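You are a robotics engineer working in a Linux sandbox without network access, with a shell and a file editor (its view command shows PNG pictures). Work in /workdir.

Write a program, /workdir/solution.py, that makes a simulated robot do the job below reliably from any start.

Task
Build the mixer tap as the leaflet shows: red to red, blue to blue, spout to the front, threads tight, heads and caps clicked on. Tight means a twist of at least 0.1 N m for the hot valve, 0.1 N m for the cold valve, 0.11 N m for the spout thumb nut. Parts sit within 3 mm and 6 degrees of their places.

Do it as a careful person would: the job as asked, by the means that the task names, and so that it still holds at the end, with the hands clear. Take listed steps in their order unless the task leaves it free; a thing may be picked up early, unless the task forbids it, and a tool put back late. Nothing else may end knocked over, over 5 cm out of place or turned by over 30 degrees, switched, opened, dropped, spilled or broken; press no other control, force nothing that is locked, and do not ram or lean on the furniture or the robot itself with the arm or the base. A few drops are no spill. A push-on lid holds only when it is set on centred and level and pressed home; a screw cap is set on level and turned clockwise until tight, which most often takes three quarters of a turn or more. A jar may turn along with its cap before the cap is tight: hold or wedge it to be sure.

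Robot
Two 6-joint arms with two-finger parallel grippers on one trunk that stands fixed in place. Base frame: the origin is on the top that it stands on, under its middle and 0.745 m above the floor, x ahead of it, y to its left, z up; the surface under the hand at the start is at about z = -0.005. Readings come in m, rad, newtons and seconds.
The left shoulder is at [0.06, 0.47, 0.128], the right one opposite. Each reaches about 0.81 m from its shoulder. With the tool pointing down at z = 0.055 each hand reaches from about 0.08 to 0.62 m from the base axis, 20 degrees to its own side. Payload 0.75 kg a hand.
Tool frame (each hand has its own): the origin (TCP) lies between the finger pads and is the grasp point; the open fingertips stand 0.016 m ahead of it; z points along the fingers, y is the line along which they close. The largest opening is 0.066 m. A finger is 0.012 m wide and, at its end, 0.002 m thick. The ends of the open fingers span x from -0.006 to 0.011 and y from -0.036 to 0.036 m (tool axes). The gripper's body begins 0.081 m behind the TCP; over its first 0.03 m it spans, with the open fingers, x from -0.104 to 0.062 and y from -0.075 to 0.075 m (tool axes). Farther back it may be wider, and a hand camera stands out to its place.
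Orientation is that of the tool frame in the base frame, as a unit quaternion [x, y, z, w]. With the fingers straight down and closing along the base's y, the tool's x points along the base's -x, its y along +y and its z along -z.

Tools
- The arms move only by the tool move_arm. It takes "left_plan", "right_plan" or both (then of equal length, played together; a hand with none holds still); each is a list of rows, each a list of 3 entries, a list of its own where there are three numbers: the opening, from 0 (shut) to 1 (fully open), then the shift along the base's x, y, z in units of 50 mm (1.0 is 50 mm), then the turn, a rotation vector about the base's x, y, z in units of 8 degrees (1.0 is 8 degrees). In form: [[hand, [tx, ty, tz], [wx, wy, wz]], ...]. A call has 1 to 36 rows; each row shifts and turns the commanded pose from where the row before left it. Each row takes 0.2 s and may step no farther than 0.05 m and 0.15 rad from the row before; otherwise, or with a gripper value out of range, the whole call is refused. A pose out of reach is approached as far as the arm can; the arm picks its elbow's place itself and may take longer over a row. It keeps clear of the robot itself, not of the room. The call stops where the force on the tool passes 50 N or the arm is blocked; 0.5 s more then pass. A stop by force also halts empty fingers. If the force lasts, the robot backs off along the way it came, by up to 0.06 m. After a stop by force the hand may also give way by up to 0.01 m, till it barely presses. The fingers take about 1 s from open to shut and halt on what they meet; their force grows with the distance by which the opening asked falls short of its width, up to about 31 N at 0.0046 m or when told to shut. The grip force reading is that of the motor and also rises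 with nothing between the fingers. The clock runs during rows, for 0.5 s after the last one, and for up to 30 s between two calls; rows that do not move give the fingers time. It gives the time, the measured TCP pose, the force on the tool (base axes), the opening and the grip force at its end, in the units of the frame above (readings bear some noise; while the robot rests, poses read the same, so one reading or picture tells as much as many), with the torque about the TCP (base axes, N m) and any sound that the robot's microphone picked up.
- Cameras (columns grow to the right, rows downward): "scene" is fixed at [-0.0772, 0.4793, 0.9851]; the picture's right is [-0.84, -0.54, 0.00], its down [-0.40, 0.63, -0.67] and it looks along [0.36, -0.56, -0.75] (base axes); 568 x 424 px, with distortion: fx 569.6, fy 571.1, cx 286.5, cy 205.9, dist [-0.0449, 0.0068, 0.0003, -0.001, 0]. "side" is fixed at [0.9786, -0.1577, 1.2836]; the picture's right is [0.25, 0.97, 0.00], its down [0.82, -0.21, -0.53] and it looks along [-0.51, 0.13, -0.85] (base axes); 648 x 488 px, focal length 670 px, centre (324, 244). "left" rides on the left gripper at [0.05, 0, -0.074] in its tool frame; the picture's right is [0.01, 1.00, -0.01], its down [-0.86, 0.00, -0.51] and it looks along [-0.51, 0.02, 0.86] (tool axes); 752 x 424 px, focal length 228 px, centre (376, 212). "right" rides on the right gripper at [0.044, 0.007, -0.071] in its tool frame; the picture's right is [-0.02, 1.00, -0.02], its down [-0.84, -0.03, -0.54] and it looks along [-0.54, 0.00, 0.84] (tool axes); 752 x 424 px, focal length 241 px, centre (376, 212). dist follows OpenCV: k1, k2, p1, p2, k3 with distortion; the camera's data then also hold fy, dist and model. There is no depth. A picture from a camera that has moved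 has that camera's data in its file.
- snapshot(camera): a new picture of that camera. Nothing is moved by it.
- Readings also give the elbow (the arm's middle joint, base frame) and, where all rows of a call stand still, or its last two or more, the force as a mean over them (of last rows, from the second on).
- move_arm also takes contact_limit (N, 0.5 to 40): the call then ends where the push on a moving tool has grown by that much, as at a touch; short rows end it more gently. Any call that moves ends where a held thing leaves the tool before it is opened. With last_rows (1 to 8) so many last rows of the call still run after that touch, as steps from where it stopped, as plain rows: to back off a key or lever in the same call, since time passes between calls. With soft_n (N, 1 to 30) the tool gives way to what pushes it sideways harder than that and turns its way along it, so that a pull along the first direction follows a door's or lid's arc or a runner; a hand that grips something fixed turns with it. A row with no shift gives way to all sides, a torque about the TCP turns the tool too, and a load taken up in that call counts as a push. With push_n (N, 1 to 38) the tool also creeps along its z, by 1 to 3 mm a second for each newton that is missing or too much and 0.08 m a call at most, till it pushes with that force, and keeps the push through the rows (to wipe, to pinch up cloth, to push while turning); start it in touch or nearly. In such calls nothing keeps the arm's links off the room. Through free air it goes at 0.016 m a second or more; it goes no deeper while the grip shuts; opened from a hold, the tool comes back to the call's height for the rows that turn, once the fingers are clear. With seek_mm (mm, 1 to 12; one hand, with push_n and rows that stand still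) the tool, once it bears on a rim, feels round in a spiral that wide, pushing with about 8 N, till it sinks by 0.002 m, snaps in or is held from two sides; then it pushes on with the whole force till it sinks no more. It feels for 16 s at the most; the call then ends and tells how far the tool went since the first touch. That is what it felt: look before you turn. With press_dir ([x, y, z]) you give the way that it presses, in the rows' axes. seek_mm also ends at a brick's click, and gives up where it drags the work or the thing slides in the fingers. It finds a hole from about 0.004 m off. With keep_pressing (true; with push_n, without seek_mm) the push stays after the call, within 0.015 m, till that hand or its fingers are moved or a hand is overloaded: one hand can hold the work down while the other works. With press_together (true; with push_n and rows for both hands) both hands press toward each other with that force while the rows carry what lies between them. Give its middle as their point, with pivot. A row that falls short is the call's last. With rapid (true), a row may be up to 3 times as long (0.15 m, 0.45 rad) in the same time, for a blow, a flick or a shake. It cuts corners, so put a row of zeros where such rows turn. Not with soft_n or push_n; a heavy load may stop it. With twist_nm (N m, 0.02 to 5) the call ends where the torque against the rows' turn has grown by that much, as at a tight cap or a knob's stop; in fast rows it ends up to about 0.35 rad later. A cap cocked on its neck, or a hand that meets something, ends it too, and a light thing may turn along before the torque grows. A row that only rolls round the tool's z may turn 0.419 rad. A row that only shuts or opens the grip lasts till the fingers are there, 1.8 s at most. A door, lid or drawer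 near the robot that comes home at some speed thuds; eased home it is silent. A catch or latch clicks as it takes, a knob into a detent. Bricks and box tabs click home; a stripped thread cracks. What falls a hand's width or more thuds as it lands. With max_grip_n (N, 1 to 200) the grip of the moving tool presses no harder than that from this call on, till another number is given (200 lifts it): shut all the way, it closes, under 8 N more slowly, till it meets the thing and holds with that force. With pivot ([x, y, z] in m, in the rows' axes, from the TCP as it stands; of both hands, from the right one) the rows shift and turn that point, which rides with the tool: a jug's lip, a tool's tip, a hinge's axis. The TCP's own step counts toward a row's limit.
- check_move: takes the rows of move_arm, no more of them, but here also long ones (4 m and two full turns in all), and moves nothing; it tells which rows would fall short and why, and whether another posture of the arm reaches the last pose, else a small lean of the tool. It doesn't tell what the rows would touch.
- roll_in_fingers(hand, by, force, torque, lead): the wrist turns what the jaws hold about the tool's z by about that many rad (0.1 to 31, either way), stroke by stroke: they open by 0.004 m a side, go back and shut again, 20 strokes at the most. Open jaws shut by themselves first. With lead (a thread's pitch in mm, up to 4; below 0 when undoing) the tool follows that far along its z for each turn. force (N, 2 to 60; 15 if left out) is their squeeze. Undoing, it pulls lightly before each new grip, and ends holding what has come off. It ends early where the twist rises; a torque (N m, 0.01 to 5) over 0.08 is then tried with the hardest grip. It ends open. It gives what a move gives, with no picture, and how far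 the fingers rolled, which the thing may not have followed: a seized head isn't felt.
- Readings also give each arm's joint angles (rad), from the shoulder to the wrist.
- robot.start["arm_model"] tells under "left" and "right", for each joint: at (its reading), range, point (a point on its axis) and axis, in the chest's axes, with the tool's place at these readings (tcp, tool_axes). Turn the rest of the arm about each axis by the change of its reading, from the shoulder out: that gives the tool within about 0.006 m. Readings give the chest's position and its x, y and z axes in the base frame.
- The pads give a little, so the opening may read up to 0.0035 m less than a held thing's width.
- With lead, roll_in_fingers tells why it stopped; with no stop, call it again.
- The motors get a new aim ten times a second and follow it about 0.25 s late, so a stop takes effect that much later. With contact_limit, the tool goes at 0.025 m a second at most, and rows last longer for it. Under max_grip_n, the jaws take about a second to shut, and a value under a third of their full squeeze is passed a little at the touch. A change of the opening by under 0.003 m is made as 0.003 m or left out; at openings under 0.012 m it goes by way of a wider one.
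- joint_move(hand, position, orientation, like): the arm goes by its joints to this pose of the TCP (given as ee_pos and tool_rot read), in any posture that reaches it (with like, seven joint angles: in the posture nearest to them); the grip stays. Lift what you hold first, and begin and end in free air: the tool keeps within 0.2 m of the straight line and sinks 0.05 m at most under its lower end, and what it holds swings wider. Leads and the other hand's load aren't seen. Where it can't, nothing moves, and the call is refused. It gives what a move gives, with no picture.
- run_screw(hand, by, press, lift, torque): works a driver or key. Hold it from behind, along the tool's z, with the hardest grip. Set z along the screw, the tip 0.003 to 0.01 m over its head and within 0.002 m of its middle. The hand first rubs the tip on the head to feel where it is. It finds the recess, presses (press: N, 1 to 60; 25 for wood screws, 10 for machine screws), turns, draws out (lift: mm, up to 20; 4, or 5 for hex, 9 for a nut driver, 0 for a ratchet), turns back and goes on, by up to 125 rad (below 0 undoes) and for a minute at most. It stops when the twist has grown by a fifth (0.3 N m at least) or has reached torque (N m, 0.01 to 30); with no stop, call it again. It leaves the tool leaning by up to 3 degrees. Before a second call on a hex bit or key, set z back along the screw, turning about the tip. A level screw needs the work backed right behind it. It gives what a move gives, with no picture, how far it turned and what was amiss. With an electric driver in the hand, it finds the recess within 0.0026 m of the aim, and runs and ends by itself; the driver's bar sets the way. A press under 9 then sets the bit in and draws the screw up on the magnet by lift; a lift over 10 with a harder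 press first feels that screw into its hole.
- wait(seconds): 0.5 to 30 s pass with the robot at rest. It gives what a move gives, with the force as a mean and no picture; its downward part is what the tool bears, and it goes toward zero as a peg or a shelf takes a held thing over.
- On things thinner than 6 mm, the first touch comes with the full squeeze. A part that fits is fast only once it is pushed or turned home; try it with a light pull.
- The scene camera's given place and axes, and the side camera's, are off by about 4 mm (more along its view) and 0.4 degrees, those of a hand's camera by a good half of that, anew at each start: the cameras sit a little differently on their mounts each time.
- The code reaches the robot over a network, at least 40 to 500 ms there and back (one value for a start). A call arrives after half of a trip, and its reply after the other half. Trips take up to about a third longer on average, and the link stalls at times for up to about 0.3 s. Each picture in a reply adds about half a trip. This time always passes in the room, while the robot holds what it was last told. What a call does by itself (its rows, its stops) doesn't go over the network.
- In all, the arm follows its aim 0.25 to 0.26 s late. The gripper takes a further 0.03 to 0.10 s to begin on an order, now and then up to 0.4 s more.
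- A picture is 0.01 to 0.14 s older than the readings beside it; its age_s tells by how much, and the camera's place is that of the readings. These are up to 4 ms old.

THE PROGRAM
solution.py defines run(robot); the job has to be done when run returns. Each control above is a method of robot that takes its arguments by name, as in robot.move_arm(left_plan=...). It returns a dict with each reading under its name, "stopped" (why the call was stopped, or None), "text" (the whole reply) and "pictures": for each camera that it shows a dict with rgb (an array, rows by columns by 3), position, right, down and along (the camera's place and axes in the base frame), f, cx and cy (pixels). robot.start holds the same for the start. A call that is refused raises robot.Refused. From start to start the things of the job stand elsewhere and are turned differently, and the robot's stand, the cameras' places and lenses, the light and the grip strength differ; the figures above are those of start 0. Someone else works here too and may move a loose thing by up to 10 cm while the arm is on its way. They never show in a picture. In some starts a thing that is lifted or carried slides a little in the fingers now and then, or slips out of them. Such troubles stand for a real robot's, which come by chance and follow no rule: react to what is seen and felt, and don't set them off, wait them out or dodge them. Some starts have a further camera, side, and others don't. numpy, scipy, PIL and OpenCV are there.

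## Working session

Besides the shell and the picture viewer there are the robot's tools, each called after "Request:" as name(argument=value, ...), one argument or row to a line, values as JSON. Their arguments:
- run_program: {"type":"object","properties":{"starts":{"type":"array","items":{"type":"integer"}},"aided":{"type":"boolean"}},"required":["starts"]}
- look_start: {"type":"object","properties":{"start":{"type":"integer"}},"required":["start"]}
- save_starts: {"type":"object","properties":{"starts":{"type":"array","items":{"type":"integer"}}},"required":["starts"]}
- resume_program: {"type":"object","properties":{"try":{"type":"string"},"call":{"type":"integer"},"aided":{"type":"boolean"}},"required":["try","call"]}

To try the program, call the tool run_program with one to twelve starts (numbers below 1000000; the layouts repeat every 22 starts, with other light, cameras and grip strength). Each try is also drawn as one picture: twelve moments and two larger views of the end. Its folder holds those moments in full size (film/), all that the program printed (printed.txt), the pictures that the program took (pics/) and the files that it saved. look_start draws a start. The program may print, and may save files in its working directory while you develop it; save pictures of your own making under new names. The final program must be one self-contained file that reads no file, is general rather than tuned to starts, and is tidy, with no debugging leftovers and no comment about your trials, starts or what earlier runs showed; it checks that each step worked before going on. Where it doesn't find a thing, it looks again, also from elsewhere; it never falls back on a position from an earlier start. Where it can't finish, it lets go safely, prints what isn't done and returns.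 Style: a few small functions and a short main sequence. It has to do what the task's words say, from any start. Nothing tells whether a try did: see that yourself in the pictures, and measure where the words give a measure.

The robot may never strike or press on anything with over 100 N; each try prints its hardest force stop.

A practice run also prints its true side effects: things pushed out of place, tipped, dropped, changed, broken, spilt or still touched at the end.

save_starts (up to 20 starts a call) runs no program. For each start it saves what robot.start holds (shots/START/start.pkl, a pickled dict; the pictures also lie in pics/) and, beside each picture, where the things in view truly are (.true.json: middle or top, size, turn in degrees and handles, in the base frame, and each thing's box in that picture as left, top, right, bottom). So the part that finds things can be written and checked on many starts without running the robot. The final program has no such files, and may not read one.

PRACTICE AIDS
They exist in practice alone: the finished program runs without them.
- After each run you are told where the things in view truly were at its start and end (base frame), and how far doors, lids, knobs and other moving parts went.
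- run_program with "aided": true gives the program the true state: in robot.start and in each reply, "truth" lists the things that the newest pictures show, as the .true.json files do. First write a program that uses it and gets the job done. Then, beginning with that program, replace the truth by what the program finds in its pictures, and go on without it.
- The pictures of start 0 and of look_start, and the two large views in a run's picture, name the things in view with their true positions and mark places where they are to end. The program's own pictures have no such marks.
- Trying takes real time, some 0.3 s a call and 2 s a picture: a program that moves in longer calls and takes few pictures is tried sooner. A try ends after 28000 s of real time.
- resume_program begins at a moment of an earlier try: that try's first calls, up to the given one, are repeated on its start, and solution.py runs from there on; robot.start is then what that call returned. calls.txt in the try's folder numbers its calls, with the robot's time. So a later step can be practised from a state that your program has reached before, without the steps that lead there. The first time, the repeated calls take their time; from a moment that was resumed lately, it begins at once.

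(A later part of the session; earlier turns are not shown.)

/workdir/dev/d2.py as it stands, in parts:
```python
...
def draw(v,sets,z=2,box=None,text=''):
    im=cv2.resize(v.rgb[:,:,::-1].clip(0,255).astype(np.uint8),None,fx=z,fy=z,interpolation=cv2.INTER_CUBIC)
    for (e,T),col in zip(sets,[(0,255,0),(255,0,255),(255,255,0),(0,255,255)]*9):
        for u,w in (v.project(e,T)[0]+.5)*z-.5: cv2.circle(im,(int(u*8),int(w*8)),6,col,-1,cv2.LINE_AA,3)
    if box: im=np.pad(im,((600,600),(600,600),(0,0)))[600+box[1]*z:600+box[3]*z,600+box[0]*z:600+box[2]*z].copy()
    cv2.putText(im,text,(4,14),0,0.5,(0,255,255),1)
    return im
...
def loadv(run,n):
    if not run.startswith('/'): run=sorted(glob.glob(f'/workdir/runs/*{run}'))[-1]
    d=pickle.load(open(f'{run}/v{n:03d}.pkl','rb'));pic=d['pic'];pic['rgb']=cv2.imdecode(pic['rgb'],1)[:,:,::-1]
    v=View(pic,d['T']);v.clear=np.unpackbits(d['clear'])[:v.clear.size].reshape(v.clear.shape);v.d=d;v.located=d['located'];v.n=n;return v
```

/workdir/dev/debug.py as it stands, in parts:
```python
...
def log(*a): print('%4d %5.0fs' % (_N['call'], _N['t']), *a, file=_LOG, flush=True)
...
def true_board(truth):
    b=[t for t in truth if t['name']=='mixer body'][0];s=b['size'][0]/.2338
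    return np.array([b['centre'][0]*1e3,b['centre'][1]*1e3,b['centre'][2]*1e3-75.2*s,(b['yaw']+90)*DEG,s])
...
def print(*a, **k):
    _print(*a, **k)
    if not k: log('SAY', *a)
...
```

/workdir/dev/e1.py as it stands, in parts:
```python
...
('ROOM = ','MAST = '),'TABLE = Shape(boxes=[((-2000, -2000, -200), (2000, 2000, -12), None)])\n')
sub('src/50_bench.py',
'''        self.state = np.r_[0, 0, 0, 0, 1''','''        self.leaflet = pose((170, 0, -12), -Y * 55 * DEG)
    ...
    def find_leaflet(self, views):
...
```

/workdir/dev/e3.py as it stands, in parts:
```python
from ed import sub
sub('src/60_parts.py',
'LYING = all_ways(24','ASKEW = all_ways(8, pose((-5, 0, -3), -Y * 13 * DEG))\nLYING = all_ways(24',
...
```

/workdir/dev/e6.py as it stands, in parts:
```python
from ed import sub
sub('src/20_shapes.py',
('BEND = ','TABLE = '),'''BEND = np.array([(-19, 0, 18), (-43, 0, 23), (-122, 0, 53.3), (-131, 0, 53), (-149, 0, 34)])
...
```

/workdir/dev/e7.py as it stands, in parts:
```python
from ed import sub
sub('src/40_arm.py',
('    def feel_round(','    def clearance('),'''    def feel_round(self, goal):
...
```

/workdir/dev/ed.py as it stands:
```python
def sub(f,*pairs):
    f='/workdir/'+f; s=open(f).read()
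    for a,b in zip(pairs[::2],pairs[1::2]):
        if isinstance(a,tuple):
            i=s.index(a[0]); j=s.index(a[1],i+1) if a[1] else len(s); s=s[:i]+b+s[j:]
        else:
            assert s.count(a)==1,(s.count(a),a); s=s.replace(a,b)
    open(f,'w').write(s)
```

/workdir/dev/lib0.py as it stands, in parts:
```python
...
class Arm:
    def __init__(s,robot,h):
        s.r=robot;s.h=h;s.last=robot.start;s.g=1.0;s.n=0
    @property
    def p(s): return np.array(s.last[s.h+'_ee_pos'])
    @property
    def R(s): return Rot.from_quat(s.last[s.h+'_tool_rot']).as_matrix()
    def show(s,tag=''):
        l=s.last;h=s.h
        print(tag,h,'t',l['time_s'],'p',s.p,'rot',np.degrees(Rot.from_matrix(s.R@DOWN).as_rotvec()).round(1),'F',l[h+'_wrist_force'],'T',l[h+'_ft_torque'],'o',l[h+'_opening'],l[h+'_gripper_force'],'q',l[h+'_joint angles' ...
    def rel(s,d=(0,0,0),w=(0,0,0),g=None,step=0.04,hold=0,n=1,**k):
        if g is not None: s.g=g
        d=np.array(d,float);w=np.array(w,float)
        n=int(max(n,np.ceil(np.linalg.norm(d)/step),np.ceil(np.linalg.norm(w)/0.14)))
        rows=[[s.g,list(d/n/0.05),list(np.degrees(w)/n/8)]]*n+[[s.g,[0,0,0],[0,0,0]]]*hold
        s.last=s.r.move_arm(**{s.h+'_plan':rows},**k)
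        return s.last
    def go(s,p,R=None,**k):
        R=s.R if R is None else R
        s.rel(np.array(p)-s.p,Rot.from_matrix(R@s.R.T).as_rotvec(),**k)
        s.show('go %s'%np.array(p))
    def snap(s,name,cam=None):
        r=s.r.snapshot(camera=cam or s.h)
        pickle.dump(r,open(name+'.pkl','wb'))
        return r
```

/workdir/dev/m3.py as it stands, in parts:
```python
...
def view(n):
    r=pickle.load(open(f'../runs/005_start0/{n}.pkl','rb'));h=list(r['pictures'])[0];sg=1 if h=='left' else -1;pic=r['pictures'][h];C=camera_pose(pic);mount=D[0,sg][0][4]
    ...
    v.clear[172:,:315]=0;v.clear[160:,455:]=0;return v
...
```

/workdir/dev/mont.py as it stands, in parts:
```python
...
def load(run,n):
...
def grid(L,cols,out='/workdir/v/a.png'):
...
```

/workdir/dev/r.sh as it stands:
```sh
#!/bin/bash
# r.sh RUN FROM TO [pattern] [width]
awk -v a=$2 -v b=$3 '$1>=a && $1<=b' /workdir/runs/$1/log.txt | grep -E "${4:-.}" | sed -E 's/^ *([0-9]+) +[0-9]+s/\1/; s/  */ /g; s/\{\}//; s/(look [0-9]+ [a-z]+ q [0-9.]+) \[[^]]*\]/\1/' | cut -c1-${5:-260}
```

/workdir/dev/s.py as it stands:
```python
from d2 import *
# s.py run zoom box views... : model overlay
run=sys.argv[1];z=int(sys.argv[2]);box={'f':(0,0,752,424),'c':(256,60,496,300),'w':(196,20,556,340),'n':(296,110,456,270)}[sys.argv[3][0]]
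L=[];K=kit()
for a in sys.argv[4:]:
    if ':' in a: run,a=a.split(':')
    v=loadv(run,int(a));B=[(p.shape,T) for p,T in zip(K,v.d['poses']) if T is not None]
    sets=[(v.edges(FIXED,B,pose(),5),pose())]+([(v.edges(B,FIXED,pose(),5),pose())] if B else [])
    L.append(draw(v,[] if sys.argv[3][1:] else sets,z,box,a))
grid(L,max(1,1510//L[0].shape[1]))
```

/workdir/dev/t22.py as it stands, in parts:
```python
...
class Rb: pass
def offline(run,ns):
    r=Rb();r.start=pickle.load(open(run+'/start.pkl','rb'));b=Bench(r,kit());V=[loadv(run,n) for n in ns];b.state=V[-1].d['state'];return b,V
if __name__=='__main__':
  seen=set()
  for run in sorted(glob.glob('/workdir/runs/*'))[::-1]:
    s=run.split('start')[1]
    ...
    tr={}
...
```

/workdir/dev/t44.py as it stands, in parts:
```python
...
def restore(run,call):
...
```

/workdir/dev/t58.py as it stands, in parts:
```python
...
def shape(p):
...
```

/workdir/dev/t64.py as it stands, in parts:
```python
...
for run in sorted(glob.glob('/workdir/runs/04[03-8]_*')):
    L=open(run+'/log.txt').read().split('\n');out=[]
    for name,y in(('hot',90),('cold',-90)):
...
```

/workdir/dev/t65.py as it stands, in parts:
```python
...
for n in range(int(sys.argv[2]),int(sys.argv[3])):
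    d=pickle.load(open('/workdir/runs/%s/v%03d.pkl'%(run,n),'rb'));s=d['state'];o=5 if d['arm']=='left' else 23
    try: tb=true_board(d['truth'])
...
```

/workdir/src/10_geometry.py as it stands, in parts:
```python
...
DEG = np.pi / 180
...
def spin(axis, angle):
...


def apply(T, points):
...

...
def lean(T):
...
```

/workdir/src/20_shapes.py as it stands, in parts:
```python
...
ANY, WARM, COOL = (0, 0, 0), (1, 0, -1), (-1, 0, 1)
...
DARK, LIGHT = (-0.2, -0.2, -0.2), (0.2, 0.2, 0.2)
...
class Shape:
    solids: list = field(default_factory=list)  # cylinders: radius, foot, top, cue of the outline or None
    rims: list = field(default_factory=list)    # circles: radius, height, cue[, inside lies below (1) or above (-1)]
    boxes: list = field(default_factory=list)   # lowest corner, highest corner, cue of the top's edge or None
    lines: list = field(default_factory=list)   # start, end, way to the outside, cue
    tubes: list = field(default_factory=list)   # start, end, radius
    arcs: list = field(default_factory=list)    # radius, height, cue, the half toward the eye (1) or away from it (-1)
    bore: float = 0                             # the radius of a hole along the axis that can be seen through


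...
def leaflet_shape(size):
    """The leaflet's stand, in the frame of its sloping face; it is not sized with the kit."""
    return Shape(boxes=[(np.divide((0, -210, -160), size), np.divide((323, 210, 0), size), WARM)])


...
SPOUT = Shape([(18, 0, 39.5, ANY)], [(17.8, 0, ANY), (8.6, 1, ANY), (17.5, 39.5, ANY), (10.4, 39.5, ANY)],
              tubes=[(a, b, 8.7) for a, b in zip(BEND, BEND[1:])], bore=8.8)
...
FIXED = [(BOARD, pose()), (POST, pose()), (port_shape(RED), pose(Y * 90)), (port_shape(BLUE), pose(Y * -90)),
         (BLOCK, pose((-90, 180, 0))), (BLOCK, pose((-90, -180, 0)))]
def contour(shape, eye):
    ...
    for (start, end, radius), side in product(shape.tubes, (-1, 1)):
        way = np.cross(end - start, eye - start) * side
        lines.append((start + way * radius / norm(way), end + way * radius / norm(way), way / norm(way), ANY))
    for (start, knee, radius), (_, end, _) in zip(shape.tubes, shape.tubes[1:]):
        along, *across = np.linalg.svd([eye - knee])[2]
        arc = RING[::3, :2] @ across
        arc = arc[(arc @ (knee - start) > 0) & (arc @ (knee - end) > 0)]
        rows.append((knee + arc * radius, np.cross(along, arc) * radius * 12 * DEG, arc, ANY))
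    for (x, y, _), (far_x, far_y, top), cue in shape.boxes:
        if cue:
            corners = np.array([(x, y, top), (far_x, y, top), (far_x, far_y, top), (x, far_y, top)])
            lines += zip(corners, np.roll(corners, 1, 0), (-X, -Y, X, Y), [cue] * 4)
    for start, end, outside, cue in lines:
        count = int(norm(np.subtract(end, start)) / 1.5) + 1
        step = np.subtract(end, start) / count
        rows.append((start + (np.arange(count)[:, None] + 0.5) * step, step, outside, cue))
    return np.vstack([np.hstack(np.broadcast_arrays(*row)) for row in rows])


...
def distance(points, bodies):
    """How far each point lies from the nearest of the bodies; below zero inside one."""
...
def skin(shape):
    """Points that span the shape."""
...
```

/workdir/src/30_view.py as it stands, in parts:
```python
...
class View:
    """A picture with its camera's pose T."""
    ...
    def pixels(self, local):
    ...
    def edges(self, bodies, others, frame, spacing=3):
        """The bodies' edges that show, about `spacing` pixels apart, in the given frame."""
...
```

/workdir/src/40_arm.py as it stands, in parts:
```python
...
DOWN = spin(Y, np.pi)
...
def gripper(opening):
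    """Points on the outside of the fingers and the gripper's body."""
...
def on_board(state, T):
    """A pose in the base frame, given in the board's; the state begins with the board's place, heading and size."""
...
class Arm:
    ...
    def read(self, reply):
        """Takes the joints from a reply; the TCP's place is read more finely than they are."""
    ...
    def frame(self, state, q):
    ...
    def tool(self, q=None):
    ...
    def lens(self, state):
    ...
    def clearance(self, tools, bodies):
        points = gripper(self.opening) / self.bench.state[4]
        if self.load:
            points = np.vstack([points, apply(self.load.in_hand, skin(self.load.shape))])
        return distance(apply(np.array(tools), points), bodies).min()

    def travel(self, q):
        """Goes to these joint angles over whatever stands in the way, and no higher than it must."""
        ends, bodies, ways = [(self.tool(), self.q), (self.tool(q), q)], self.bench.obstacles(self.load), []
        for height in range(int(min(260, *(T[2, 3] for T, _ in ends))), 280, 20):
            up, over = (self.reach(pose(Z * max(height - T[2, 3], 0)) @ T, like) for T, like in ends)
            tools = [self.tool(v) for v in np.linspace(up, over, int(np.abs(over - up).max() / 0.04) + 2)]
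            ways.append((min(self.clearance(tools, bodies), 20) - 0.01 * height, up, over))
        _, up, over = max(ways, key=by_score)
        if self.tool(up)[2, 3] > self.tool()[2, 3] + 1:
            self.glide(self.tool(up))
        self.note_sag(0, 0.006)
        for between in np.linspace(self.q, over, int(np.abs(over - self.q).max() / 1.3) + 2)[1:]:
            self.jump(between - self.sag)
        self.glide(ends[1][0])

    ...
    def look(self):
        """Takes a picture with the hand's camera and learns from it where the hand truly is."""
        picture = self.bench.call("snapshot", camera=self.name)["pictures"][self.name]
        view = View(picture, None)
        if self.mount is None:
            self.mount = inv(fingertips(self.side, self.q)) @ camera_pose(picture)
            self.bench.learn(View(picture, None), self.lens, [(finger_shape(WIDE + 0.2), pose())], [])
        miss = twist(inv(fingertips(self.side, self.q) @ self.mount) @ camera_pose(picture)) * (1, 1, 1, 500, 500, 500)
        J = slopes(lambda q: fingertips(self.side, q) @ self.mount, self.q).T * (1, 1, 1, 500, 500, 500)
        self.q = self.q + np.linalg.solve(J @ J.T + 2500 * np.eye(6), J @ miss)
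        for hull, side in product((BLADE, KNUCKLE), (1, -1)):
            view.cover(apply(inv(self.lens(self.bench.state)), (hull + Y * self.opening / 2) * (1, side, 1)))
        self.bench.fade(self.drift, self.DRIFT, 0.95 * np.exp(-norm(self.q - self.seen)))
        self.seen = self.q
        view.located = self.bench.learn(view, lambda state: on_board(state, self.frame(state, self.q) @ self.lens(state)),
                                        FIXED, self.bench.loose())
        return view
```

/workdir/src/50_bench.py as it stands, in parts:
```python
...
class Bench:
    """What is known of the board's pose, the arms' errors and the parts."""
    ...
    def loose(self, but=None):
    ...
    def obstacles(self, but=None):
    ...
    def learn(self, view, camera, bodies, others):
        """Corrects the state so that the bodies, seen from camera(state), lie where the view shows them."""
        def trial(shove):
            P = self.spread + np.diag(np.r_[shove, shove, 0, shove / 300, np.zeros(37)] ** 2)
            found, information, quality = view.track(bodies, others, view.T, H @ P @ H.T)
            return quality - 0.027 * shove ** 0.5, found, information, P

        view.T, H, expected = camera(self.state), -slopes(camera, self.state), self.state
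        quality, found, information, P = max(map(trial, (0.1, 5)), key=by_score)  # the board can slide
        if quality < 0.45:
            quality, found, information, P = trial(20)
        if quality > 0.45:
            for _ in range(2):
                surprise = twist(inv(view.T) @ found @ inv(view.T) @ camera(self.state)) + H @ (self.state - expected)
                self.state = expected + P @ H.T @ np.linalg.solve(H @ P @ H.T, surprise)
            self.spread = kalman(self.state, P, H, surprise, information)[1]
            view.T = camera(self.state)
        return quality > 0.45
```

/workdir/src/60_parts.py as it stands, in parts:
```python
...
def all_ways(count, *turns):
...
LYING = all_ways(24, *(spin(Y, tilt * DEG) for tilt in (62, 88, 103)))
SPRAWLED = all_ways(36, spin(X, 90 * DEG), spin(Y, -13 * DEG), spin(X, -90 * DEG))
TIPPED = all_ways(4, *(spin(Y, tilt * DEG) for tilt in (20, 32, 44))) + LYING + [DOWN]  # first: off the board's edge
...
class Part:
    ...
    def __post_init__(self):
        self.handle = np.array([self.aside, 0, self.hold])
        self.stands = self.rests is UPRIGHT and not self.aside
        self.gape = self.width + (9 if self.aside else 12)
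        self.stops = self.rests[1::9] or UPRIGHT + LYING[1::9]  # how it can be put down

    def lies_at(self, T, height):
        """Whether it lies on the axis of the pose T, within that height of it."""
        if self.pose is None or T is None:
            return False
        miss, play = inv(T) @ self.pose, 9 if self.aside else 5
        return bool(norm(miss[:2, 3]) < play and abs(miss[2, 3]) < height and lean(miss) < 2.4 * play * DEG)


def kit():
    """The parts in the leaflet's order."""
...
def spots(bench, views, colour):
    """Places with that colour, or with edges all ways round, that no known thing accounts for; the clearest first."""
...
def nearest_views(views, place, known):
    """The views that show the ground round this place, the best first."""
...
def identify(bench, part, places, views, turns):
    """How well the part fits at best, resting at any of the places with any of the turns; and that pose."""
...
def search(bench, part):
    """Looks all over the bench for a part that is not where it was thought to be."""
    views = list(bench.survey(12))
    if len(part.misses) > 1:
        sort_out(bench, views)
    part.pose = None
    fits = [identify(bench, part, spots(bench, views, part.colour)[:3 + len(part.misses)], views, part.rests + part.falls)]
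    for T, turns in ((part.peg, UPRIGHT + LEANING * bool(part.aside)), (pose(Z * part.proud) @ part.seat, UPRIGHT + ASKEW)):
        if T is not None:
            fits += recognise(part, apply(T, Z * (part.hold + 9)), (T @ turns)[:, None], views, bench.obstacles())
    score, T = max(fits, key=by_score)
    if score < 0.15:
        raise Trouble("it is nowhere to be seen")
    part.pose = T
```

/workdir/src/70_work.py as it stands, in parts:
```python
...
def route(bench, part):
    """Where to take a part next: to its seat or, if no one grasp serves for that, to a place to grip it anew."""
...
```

```bash
cd /workdir/dev && cat > t66.py <<'E'
# replay all looks of runs through the filter: t66.py TAG runs...   (also tries each 4th look with the board shoved)
import os; os.environ['OMP_NUM_THREADS']='1'; os.environ['OPENBLAS_NUM_THREADS']='1'
from t22 import *
import re, multiprocessing as mp
cv2.setNumThreads(1); np.set_printoptions(precision=1)
Q=[];old=View.track
def track(v,*a):
    r=old(v,*a);Q.append(r[2]);return r
View.track=track
def replay(name):
    run='/workdir/runs/'+name;r=Rb();r.start=pickle.load(open(run+'/start.pkl','rb'));b=Bench(r,kit());f=open(run+'/ck.pkl','rb');rng=np.random.default_rng(1)
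    looks={int(c):int(n) for c,n in re.findall(r'(\d+) +\d+s   look (\d+)',open(run+'/log.txt').read())};out=[];rec=[]
    while True:
        try: c=pickle.load(f)
        except EOFError: break
        n=looks.pop(c[0]+1,None)
        if not n: continue
        d=pickle.load(open(run+'/v%03d.pkl'%n,'rb'));pic=d['pic'];pic['rgb']=cv2.imdecode(pic['rgb'],1)[:,:,::-1]
        r.snapshot=lambda camera:dict(text='',pictures={camera:pic})
        if n==1: b.state,b.spread=c[1:3]
        for a,e in zip(b.arms,c[3]): vars(a).update(e); a.load=None if a.load is None else b.parts[a.load]
        for p,e in zip(b.parts,c[4]): p.pose,p.in_hand=e[:2]
        a=b.arms[d['arm']=='right'];T=None
        if n>10 and n%5==0:
            keep=b.state.copy(),b.spread.copy(),a.q,a.seen;s=(10,25)[n%2];w=rng.uniform(0,7);b.state=b.state+np.r_[s*np.cos(w),s*np.sin(w),0,rng.normal(0,s/600),np.zeros(37)]
            a.look();T=a.tool();b.state,b.spread,a.q,a.seen=keep
        Q.clear();v=a.look()
        if T is not None: rec.append((s,norm((T-a.tool())[:3,3])))
        try: tb=true_board(d['truth'])
        except: tb=np.full(5,np.nan)
        out.append((n,v.located,max(Q[-3:]),*(b.state[:2]-tb[:2])))
    o=np.array(out);e=norm(o[:,3:]-np.nanmedian(o[:,3:],0),axis=1);rec=np.array(rec)
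    return name,'q %.3f'%o[:,2].mean(),'min %.2f'%o[:,2].min(),'unloc',o[o[:,1]==0,0].astype(int),'off',o[(e>4.5)&(o[:,0]>10),0].astype(int),'rec10 %d/%d'%((rec[rec[:,0]==10,1]<2.5).sum(),(rec[:,0]==10).sum()),'rec25 %d/%d'%((rec[rec[:,0]==25,1]<2.5).sum(),(rec[:,0]==25).sum())
if __name__=='__main__':
    with mp.Pool(2) as p:
        for x in p.imap(replay,sys.argv[1:]): print(*x,flush=True)
E
time python3 t66.py 048_start42 048_start43 047_start37 047_start32 043_start14 045_start27
```

```text
048_start42 q 0.753 min 0.30 unloc [ 97 100] off [ 98  99 100 101 102 103 104] rec10 19/20 rec25 16/20
048_start43 q 0.685 min 0.34 unloc [ 59  61  62  63  68  69  70  73 144 145 146] off [ 60  61  62  63 142 143 144 145 146] rec10 15/16 rec25 11/16
047_start37 q 0.721 min 0.49 unloc [] off [] rec10 14/14 rec25 9/14
047_start32 q 0.718 min 0.47 unloc [59] off [] rec10 13/14 rec25 13/14
043_start14 q 0.705 min 0.49 unloc [] off [58 59 60] rec10 16/17 rec25 15/17
045_start27 q 0.720 min 0.44 unloc [98] off [111 112 113] rec10 19/19 rec25 17/20
real	1m24.198s
user	2m36.765s
sys	0m2.483s
```

```bash
cd /workdir/dev && python3 s.py 048_start42 1 f 97 100 048_start43:60 142 043_start14:58 045_start27:111
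```

```text
(no output)
```

View /workdir/v/a.png

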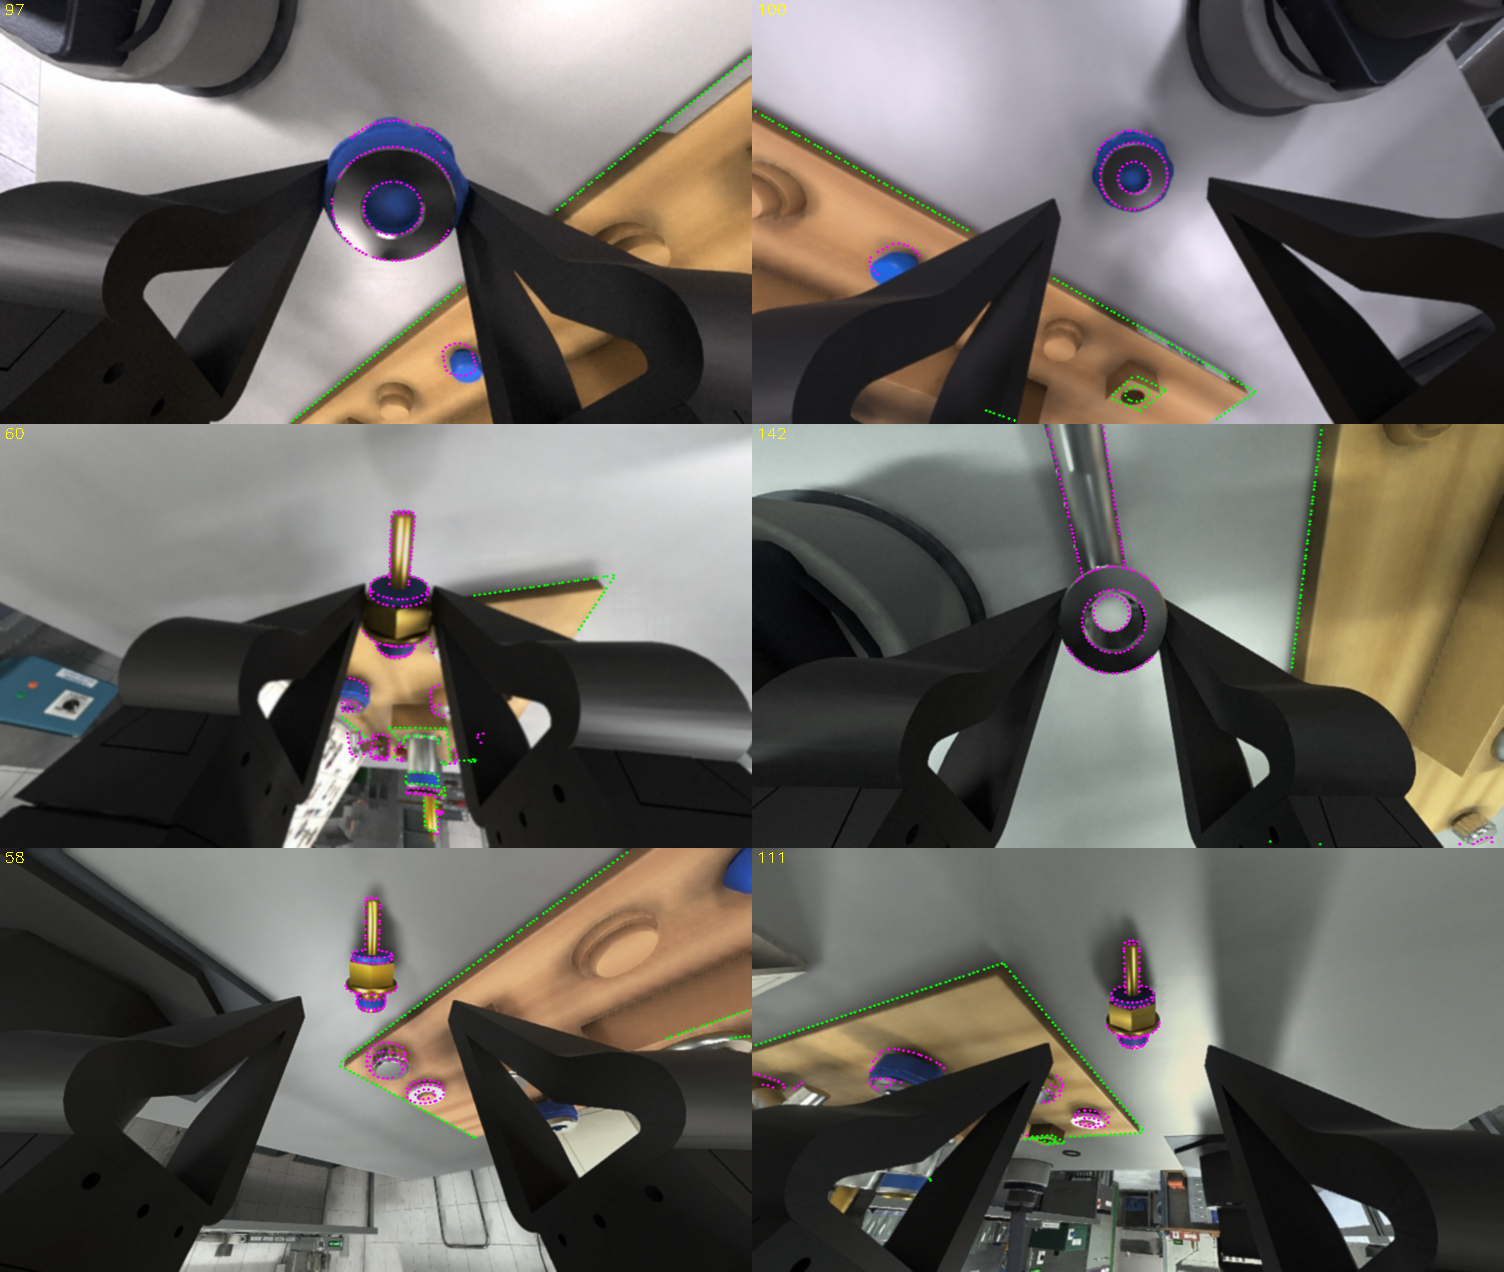

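```bash
cd /workdir/dev && cp -r ../src ../src_048 && python3 - <<'E'
from ed import sub
sub('src/20_shapes.py',
('    for (x, y, _), (far_x, far_y, top), cue in shape.boxes:','    for start, end, outside, cue in lines:'),
'''    for (x, y, foot), (far_x, far_y, top), cue in shape.boxes:
        corners, down = np.array([(x, y, top), (far_x, y, top), (far_x, far_y, top), (x, far_y, top)]), Z * (foot - top)
        for start, end, outside in zip(corners, np.roll(corners, 1, 0), (-X, -Y, X, Y)):
            if cue and foot < top and (eye - start) @ outside > 0:
                lines += [(start, end, outside, LIGHT), (start + down, end + down, outside, cue)]
            elif cue:
                lines.append((start, end, outside, cue))
''',
"cue of the top's edge or None","cue of the outline or None",
"    return Shape(boxes=[(np.divide((0, -210, -160), size), np.divide((323, 210, 0), size), WARM)])",
"    return Shape(boxes=[(np.divide((0, -210, back), size), np.divide((323, 210, 0), size), cue) for back, cue in ((0, WARM), (-160, None))])")
sub('src/40_arm.py',
'''        view.located = self.bench.learn(view, lambda state: on_board(state, self.frame(state, self.q) @ self.lens(state)),
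                                        FIXED, self.bench.loose())''',
'''        held = [(self.load.shape, self.tool() @ self.load.in_hand)] if self.load else []
        view.located = self.bench.learn(view, lambda state: on_board(state, self.frame(state, self.q) @ self.lens(state)),
                                        FIXED, self.bench.loose() + held)''')
E
time python3 t66.py 048_start42 048_start43 047_start37 047_start32 043_start14 045_start27
```

```text
048_start42 q 0.724 min 0.50 unloc [99] off [] rec10 20/20 rec25 17/20
048_start43 q 0.684 min 0.48 unloc [142] off [] rec10 16/16 rec25 13/16
047_start37 q 0.714 min 0.48 unloc [46] off [63] rec10 14/14 rec25 11/14
047_start32 q 0.699 min 0.53 unloc [] off [] rec10 14/14 rec25 13/14
043_start14 q 0.699 min 0.52 unloc [] off [] rec10 16/17 rec25 16/17
045_start27 q 0.694 min 0.43 unloc [98 99] off [] rec10 19/19 rec25 15/20
real	1m31.120s
user	2m48.576s
sys	0m2.610s
```

```bash
cd /workdir/dev && python3 s.py 048_start43 2 w 59 047_start37:46 63 045_start27:98
```

```text
(no output)
```

View /workdir/v/a.png

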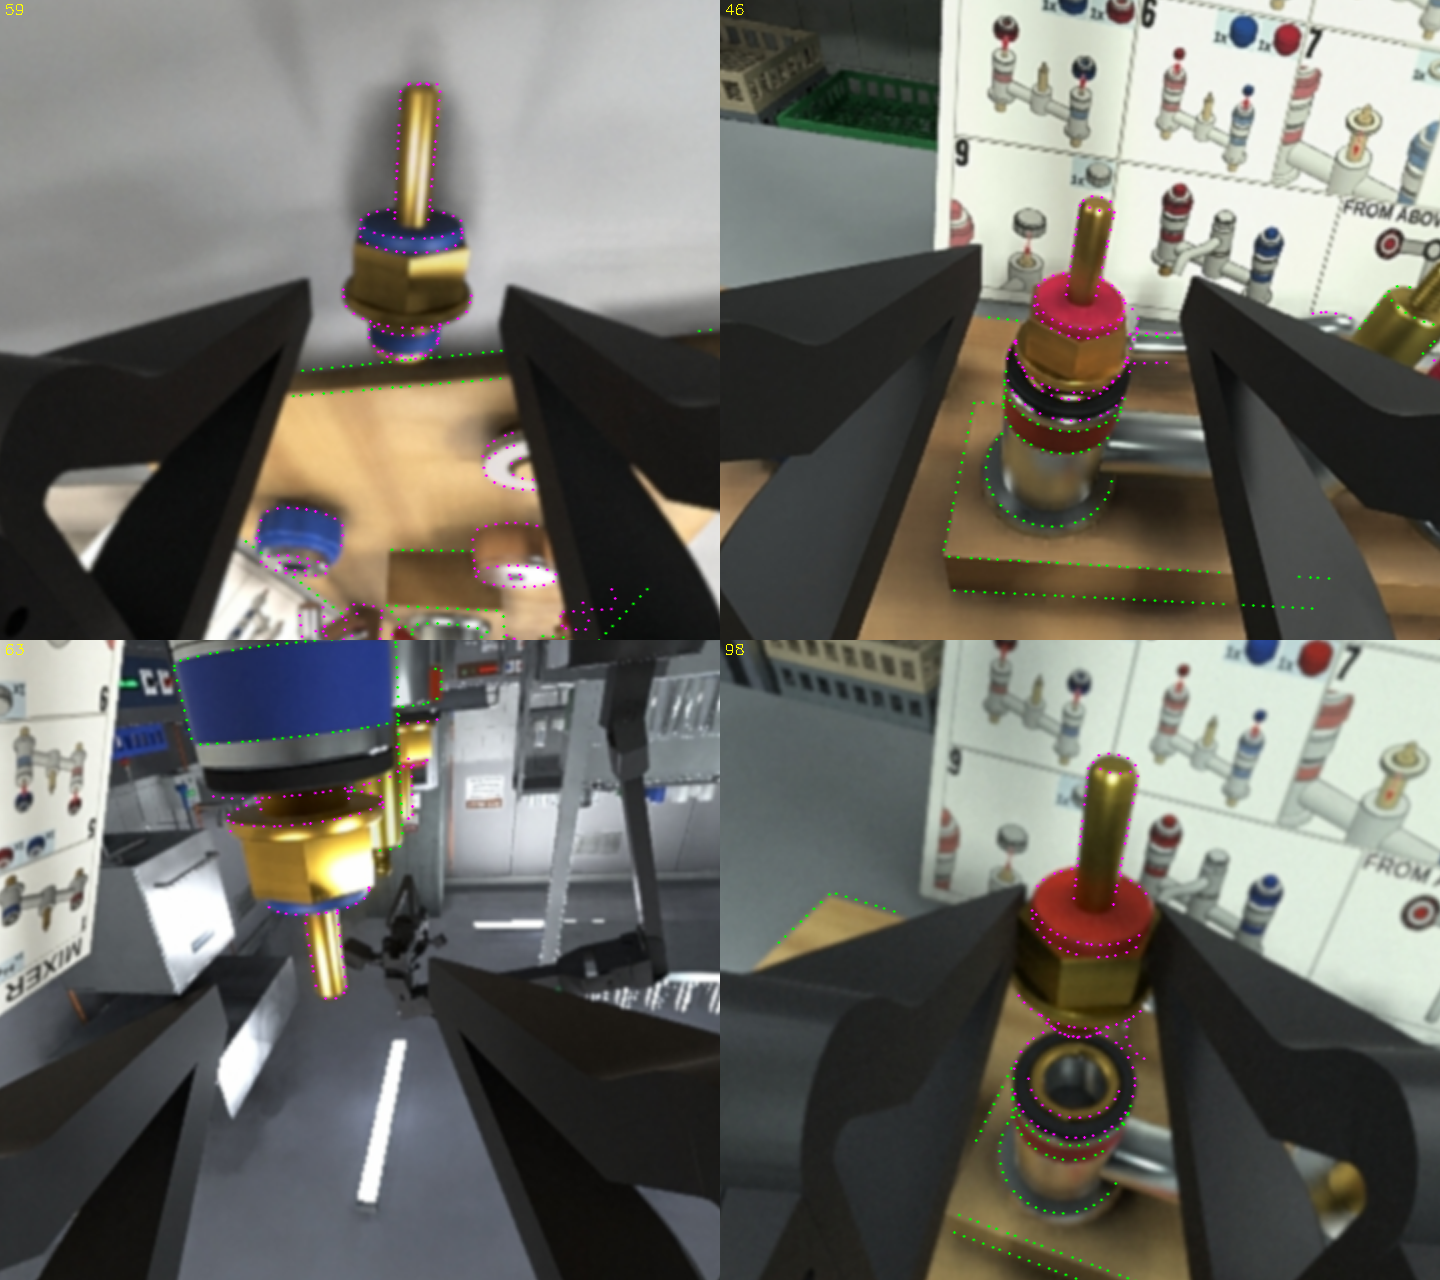

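```bash
cd /workdir/dev && python3 - <<'E'
from ed import sub
sub('src/50_bench.py',
('        quality, found, information, P = max(map(trial, (0.1, 5))','            for _ in range(2):'),
'''        trials = [trial(0.1), trial(5)]  # the board can slide
        if max(trials, key=by_score)[0] < 0.55:
            trials += [trial(12), trial(25)]
        quality, found, information, P = max(trials, key=by_score)
        if quality > 0.37:
''',"        return quality > 0.45","        return quality > 0.37")
E
time python3 t66.py 048_start42 048_start43 047_start37 047_start32 043_start14 045_start27; sed -i 's/(start, end, outside, LIGHT)/(start, end, outside, ANY)/' ../src/20_shapes.py;  python3 t66.py 048_start42 048_start43 047_start37 047_start32 043_start14 045_start27
```

```text
048_start42 q 0.725 min 0.48 unloc [] off [] rec10 19/20 rec25 20/20
048_start43 q 0.684 min 0.49 unloc [] off [] rec10 16/16 rec25 14/16
047_start37 q 0.714 min 0.48 unloc [] off [63] rec10 14/14 rec25 12/14
047_start32 q 0.698 min 0.53 unloc [] off [] rec10 14/14 rec25 14/14
043_start14 q 0.700 min 0.52 unloc [] off [] rec10 16/17 rec25 17/17
045_start27 q 0.694 min 0.41 unloc [] off [] rec10 19/19 rec25 19/20
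048_start42 q 0.727 min 0.48 unloc [] off [] rec10 19/20 rec25 20/20
048_start43 q 0.688 min 0.50 unloc [] off [142] rec10 16/16 rec25 15/16
047_start37 q 0.718 min 0.47 unloc [] off [] rec10 14/14 rec25 12/14
047_start32 q 0.700 min 0.53 unloc [] off [] rec10 14/14 rec25 13/14
043_start14 q 0.701 min 0.53 unloc [] off [] rec10 17/17 rec25 17/17
045_start27 q 0.697 min 0.44 unloc [] off [] rec10 19/19 rec25 18/20
real	1m51.400s
user	3m35.589s
sys	0m2.741s
```

```bash
cd /workdir/dev && sed -i 's/(start, end, outside, ANY), (start + down/(start, end, outside, LIGHT), (start + down/' ../src/20_shapes.py && cat t55.py; cat > t67.py <<'E'
# t67.py RUN CALL PART VIEWFROM [misses]: offline search + route
from t44 import *
np.set_printoptions(precision=1)
def PA(T): return 'none' if T is None else '[%.1f %.1f %.1f lean %.1f to %.0f head %.0f]' % (*T[:3, 3], lean(T) / DEG, np.arctan2(T[1, 2], T[0, 2]) / DEG, np.arctan2(T[1,0],T[0,0])/DEG)
import d2;oldp,oldr=plan,recognise
def plan(*a):
    r=oldp(*a);print('%.1f'%r[0],end=' ');return r
def recognise(p,place,*a):
    r=oldr(p,place,*a)
    if r: s,T=max(r,key=by_score);print('  at',place,'%.2f'%s,PA(T))
    return r
d2.plan=plan;d2.recognise=recognise
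if __name__=='__main__':
    b=restore(sys.argv[1],int(sys.argv[2]));p=b.parts[int(sys.argv[3])];V=[loadv(sys.argv[1],n) for n in range(int(sys.argv[4]),int(sys.argv[4])+10)]
    b.find_leaflet(V);b.survey=lambda s:V;t=time.time();search(b,p);print(PA(p.pose),time.time()-t)
    t=time.time();r=route(b,p);print('\n',r[0].name,PA(DOWN@r[1]),r[2],PA(r[3]),'tool',PA(r[0].tool(r[2])@DOWN),distance(apply(r[0].tool(r[2]),gripper(p.gape)),b.obstacles(p)).min(),time.time()-t)
E
./r.sh 048_start47 262 350 'look' 30 | awk '{printf "%s:%s ",$1,$3}'; python3 t67.py 048_start47 302 0 44; python3 t67.py 048_start47 348 0 55
```

```text
from t44 import *
np.set_printoptions(precision=1)
def PA(T): return 'none' if T is None else '[%.1f %.1f %.1f lean %.1f to %.0f]' % (*T[:3, 3], lean(T) / DEG, np.arctan2(T[1, 2], T[0, 2]) / DEG)
b=restore('045_start27',223);p=b.parts[1];v=loadv('045_start27',34);T=p.pose
for sh,turn in (((2,2,3),3),((3,3,3),5),((4,4,3),8),((5,5,7),7)):
    print([ '%.2f %s'%(f[2],PA(f[0])) for f in (v.track([(p.shape,T)],b.obstacles(p),T,doubt(T,sh,[turn]*3)) for _ in range(3))])
for ns in (range(35,45),range(46,56)):
    V=[loadv('045_start27',n) for n in ns];b.survey=lambda s:V;b.find_leaflet(V);p.misses=[]
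    old=recognise
    def recognise(*a):
        r=old(*a)
        if r: m=max(r,key=by_score);print('  %.2f'%m[0],PA(m[1]))
        return r
    import d2;d2.recognise=recognise
    search(b,p);print(PA(p.pose));recognise=d2.recognise=old
269:43 272:44 275:45 279:46 282:47 288:48 291:49 295:50 299:51 302:52 309:53 317:54 320:55 323:56 327:57 330:58 336:59 339:60 342:61 345:62 348:63   at [ 159. -264.    0.] 0.39 [148.3 -261.1 4.3 lean 26.8 to 99 head -80]
  at [-126.  195.   12.] 0.21 [-97.3 184.8 10.4 lean 30.0 to 14 head -160]
  at [-57.  75.  12.] 0.90 [-55.4 68.7 0.3 lean 0.9 to 33 head 121]
  at [-100.  100.   19.] 0.26 [-101.2 103.1 5.5 lean 0.1 to 61 head -0]
  at [  0.   90.  109.8] 0.20 [-6.1 95.6 91.2 lean 6.4 to 128 head -45]
[-55.4 68.7 0.3 lean 0.9 to 33 head 121] 6.144339084625244
25.6 43.6 3845.1 3649.9 3822.1 3490.1 4461.0 2989.2 3820.6 3828.8 43.7 1232.8 3821.3 3821.3 2553.5 2119.4 2229.3 837.1 1788.5 43.5 773.3 1116.8 2169.2 2186.0 2098.6 2029.7 2281.8 2281.7 
 right [-2.5 -16.6 2.3 lean 0.6 to -90 head 90] [ 1.1  0.6  1.3  0.   1.2 -0.6] [0.0 90.0 98.8 lean 0.0 to 0 head 0] tool [-72.0 66.8 -2.2 lean 0.6 to -165 head 105] -2.30821024132773 8.935487508773804
  at [ 156. -261.    0.] 0.28 [148.6 -261.4 4.6 lean 34.0 to 117 head -40]
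  at [-105.   39.   12.] 0.19 [-106.4 24.9 10.7 lean 23.6 to 173 head -0]
  at [-126.  186.   12.] 0.26 [-101.3 174.6 10.0 lean 37.2 to 20 head -160]
  at [-100.  100.   19.] 0.30 [-100.9 100.6 9.7 lean 0.0 to -172 head 0]
  at [  0.   90.  109.8] 0.20 [5.2 95.7 93.8 lean 19.9 to 24 head -134]
[-100.9 100.6 9.7 lean 0.0 to -172 head 0] 5.666850805282593
14.8 32.3 3738.9 3652.2 3714.7 3488.8 4306.7 2937.4 3714.2 3722.5 32.3 1000.9 3714.2 3714.5 2576.2 2108.5 2217.4 665.2 1540.2 32.3 750.4 1094.4 2137.9 2157.3 2069.6 2001.9 2234.0 2234.3 
 left [-2.5 16.6 2.5 lean 0.0 to 90 head -90] [-1.2  0.6  1.4  0.1  1.1  0.2] [0.0 90.0 98.8 lean 0.0 to 0 head 0] tool [-116.3 93.9 7.2 lean 0.0 to -165 head -75] -1.792582187912064 8.71319580078125
```

```bash
cd /workdir/dev && cat c.py; python3 - <<'E'
from t67 import *
b=restore('048_start42',1113);p=b.parts[11];V=[loadv('048_start42',n) for n in range(134,144)];b.find_leaflet(V);p.pose=None
print([t for t in V[4].d['truth'] if t['name']=='spout'])
S=spots(b,V,None);print(S[:8]);known=b.obstacles();L=[]
for pl in list(S[:3])+[np.array([68,100,12.])]:
    s,T=identify(b,p,pl[None],V,p.rests);print(s,PA(T))
    if T is None: continue
    for v in nearest_views(V,T[:3,3],known)[:2]:
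        u=v.pixels(apply(inv(v.T)@T,np.array([-60,0,20.]))).astype(int)
        L.append(draw(v,[(v.edges([(SPOUT,T)],known,T,5),T)],2,(u[0]-90,u[1]-90,u[0]+90,u[1]+90),'%.2f'%s))
grid(L,4)
E
```

```text
from d2 import *
# c.py zoom half run:view:part ... : crops round a part with its model
K=kit();L=[];z=int(sys.argv[1]);h=int(sys.argv[2])
for a in sys.argv[3:]:
    *r,n,i=a.split(':');run=r[0] if r else run;i=int(i)
    v=loadv(run,int(n));T=v.d['poses'][i];T=K[i].seat if T is None else T
    u,w=v.pixels(apply(inv(v.T),apply(T,Z*K[i].hold))).astype(int)
    L.append(draw(v,[(v.edges([(K[i].shape,T)],FIXED,pose(),6),pose())],z,(u-h,w-h,u+h,w+h),run+':'+n))
grid(L,max(1,1510//L[0].shape[1]) if len(L)*L[0].shape[1]>1510 else len(L))
[]
[[  84.   96.   12.]
 [ 132.   72.   12.]
 [ 129.  120.   12.]
 [ 210.   90.    0.]
 [  81.   48.   12.]
 [ -27. -279.   12.]
 [-108.  159.   12.]
 [-108.  123.   12.]]
  at [84. 96. 12.] 0.51 [66.9 106.3 16.2 lean 89.2 to -70 head -160]
0.5134954930765716 [66.9 106.3 16.2 lean 89.2 to -70 head -160]
  at [132.  72.  12.] 0.46 [108.4 108.1 18.1 lean 105.9 to -85 head -172]
0.4469241593724287 [105.1 117.7 17.2 lean 85.5 to -88 head -179]
  at [129. 120.  12.] 0.43 [100.1 117.4 19.4 lean 99.4 to -84 head -172]
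0.3070713367764945 [108.7 78.1 19.6 lean 91.9 to 84 head 175]
  at [ 68. 100.  12.] 0.52 [68.8 106.3 17.6 lean 93.2 to -76 head -165]
0.46154794226044593 [65.2 121.8 17.7 lean 91.2 to -80 head -170]
```

View /workdir/v/a.png

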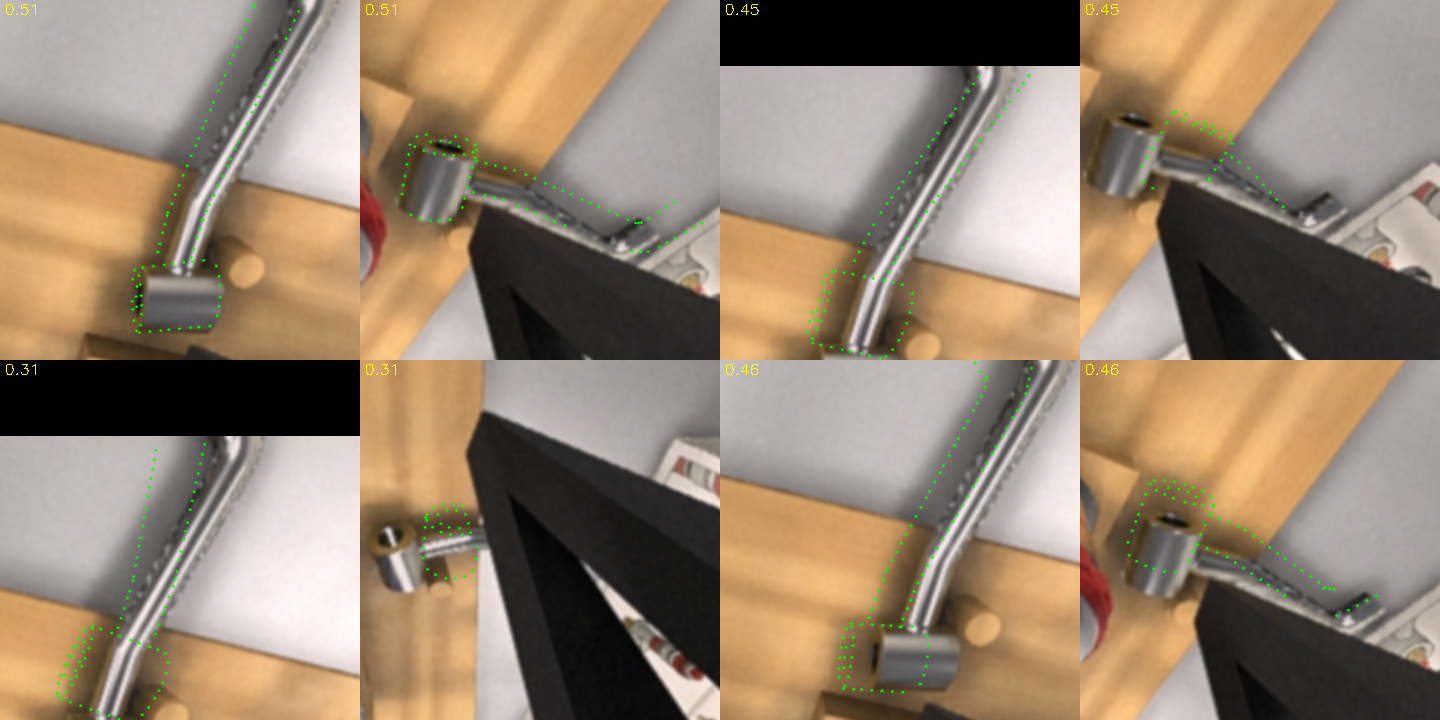

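```bash
cd /workdir/runs && python3 - <<'E'
import glob,re,collections,numpy as np
D=collections.defaultdict(list)
for r in sorted(glob.glob('04[3-8]*')):
    L=open(r+'/log.txt').read().split('\n');part=''
    for i,l in enumerate(L):
        m=re.search(r'PLAN (?:hot |cold )?([a-z ]+) \[',l)
        if m: part=m.group(1)
        if ' inspect ' in l and 'creep' not in L[i-2] and 'look' in L[i-1]:
            m=re.search(r' q ([\d.]+) ([\d.]+) open',l); D[part].append((max(map(float,m.groups())),r[1:3]+'_'+r[9:]+':'+L[i-1].split()[3]))
for k,v in D.items(): v.sort();print(k,len(v),'median',v[len(v)//2][0],v[:5])
E
```

```text
seal 120 median 0.79 [(0.59, '44_19:17'), (0.63, '47_31:32'), (0.64, '44_13:32'), (0.66, '44_16:17'), (0.66, '48_47:32')]
valve 133 median 0.62 [(0.43, '48_42:47'), (0.5, '48_39:61'), (0.52, '43_8:48'), (0.52, '44_19:43'), (0.52, '47_22:43')]
shroud 108 median 0.73 [(0.55, '48_43:96'), (0.58, '47_28:82'), (0.59, '43_11:91'), (0.59, '45_27:130'), (0.6, '44_11:77')]
head 155 median 0.69 [(0.35, '43_12:122'), (0.37, '43_12:120'), (0.42, '43_12:128'), (0.46, '43_12:124'), (0.48, '43_12:126')]
cap 123 median 0.85 [(0.58, '48_47:133'), (0.6, '44_19:120'), (0.6, '47_22:107'), (0.61, '47_22:108'), (0.63, '45_25:144')]
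bearing 52 median 0.67 [(0.56, '48_39:133'), (0.58, '47_31:120'), (0.6, '47_37:122'), (0.61, '47_22:125'), (0.61, '48_39:132')]
spout 73 median 0.64 [(0.24, '48_42:133'), (0.4, '48_40:124'), (0.43, '44_19:133'), (0.43, '48_40:123'), (0.44, '44_19:134')]
thumb nut 46 median 0.59 [(0.53, '47_29:134'), (0.53, '48_40:133'), (0.53, '48_47:153'), (0.54, '45_26:143'), (0.54, '48_40:132')]
```

```bash
cd /workdir/dev && python3 - <<'E'
from ed import sub
sub('src/40_arm.py',
'''        if self.load:
            points = np.vstack([points, apply(self.load.in_hand, skin(self.load.shape))])
''','''        for swing in np.linspace(-1.6, 1.6, 7) if self.load else ():  # a load may swing between the fingers
            points = np.vstack([points, apply(spin(Y, swing) @ self.load.in_hand, skin(self.load.shape))])
''',
"for T, _ in ends))), 280, 20):","for T, _ in ends))), 360 if self.load else 280, 20):")
sub('src/60_parts.py',
"SPRAWLED = all_ways(36, spin(X, 90 * DEG), spin(Y, -13 * DEG), spin(X, -90 * DEG))",
"SPRAWLED = all_ways(48, *(spin(Y, dip * DEG) @ spin(X, roll * DEG) for dip, roll in ((-5, 90), (-13, 0), (-5, -90))))",
"        self.gape = self.width + (9 if self.aside else 12)\n","",
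"self.rests[1::9] or","self.rests[1::len(self.rests) // 36 * 3 + 3] or",
'''    def lies_at(self, T, height):''','''    @property
    def gape(self):
        return self.width + (9 if self.aside else 12)

    def lies_at(self, T, height):''',
"[:3 + len(part.misses)]","[:5 + 2 * len(part.misses)]")
E
python3 -c "
for n in (1,72,108,144): print(n, n//36*3+3)"
```

```text
1 3
72 9
108 12
144 15
```

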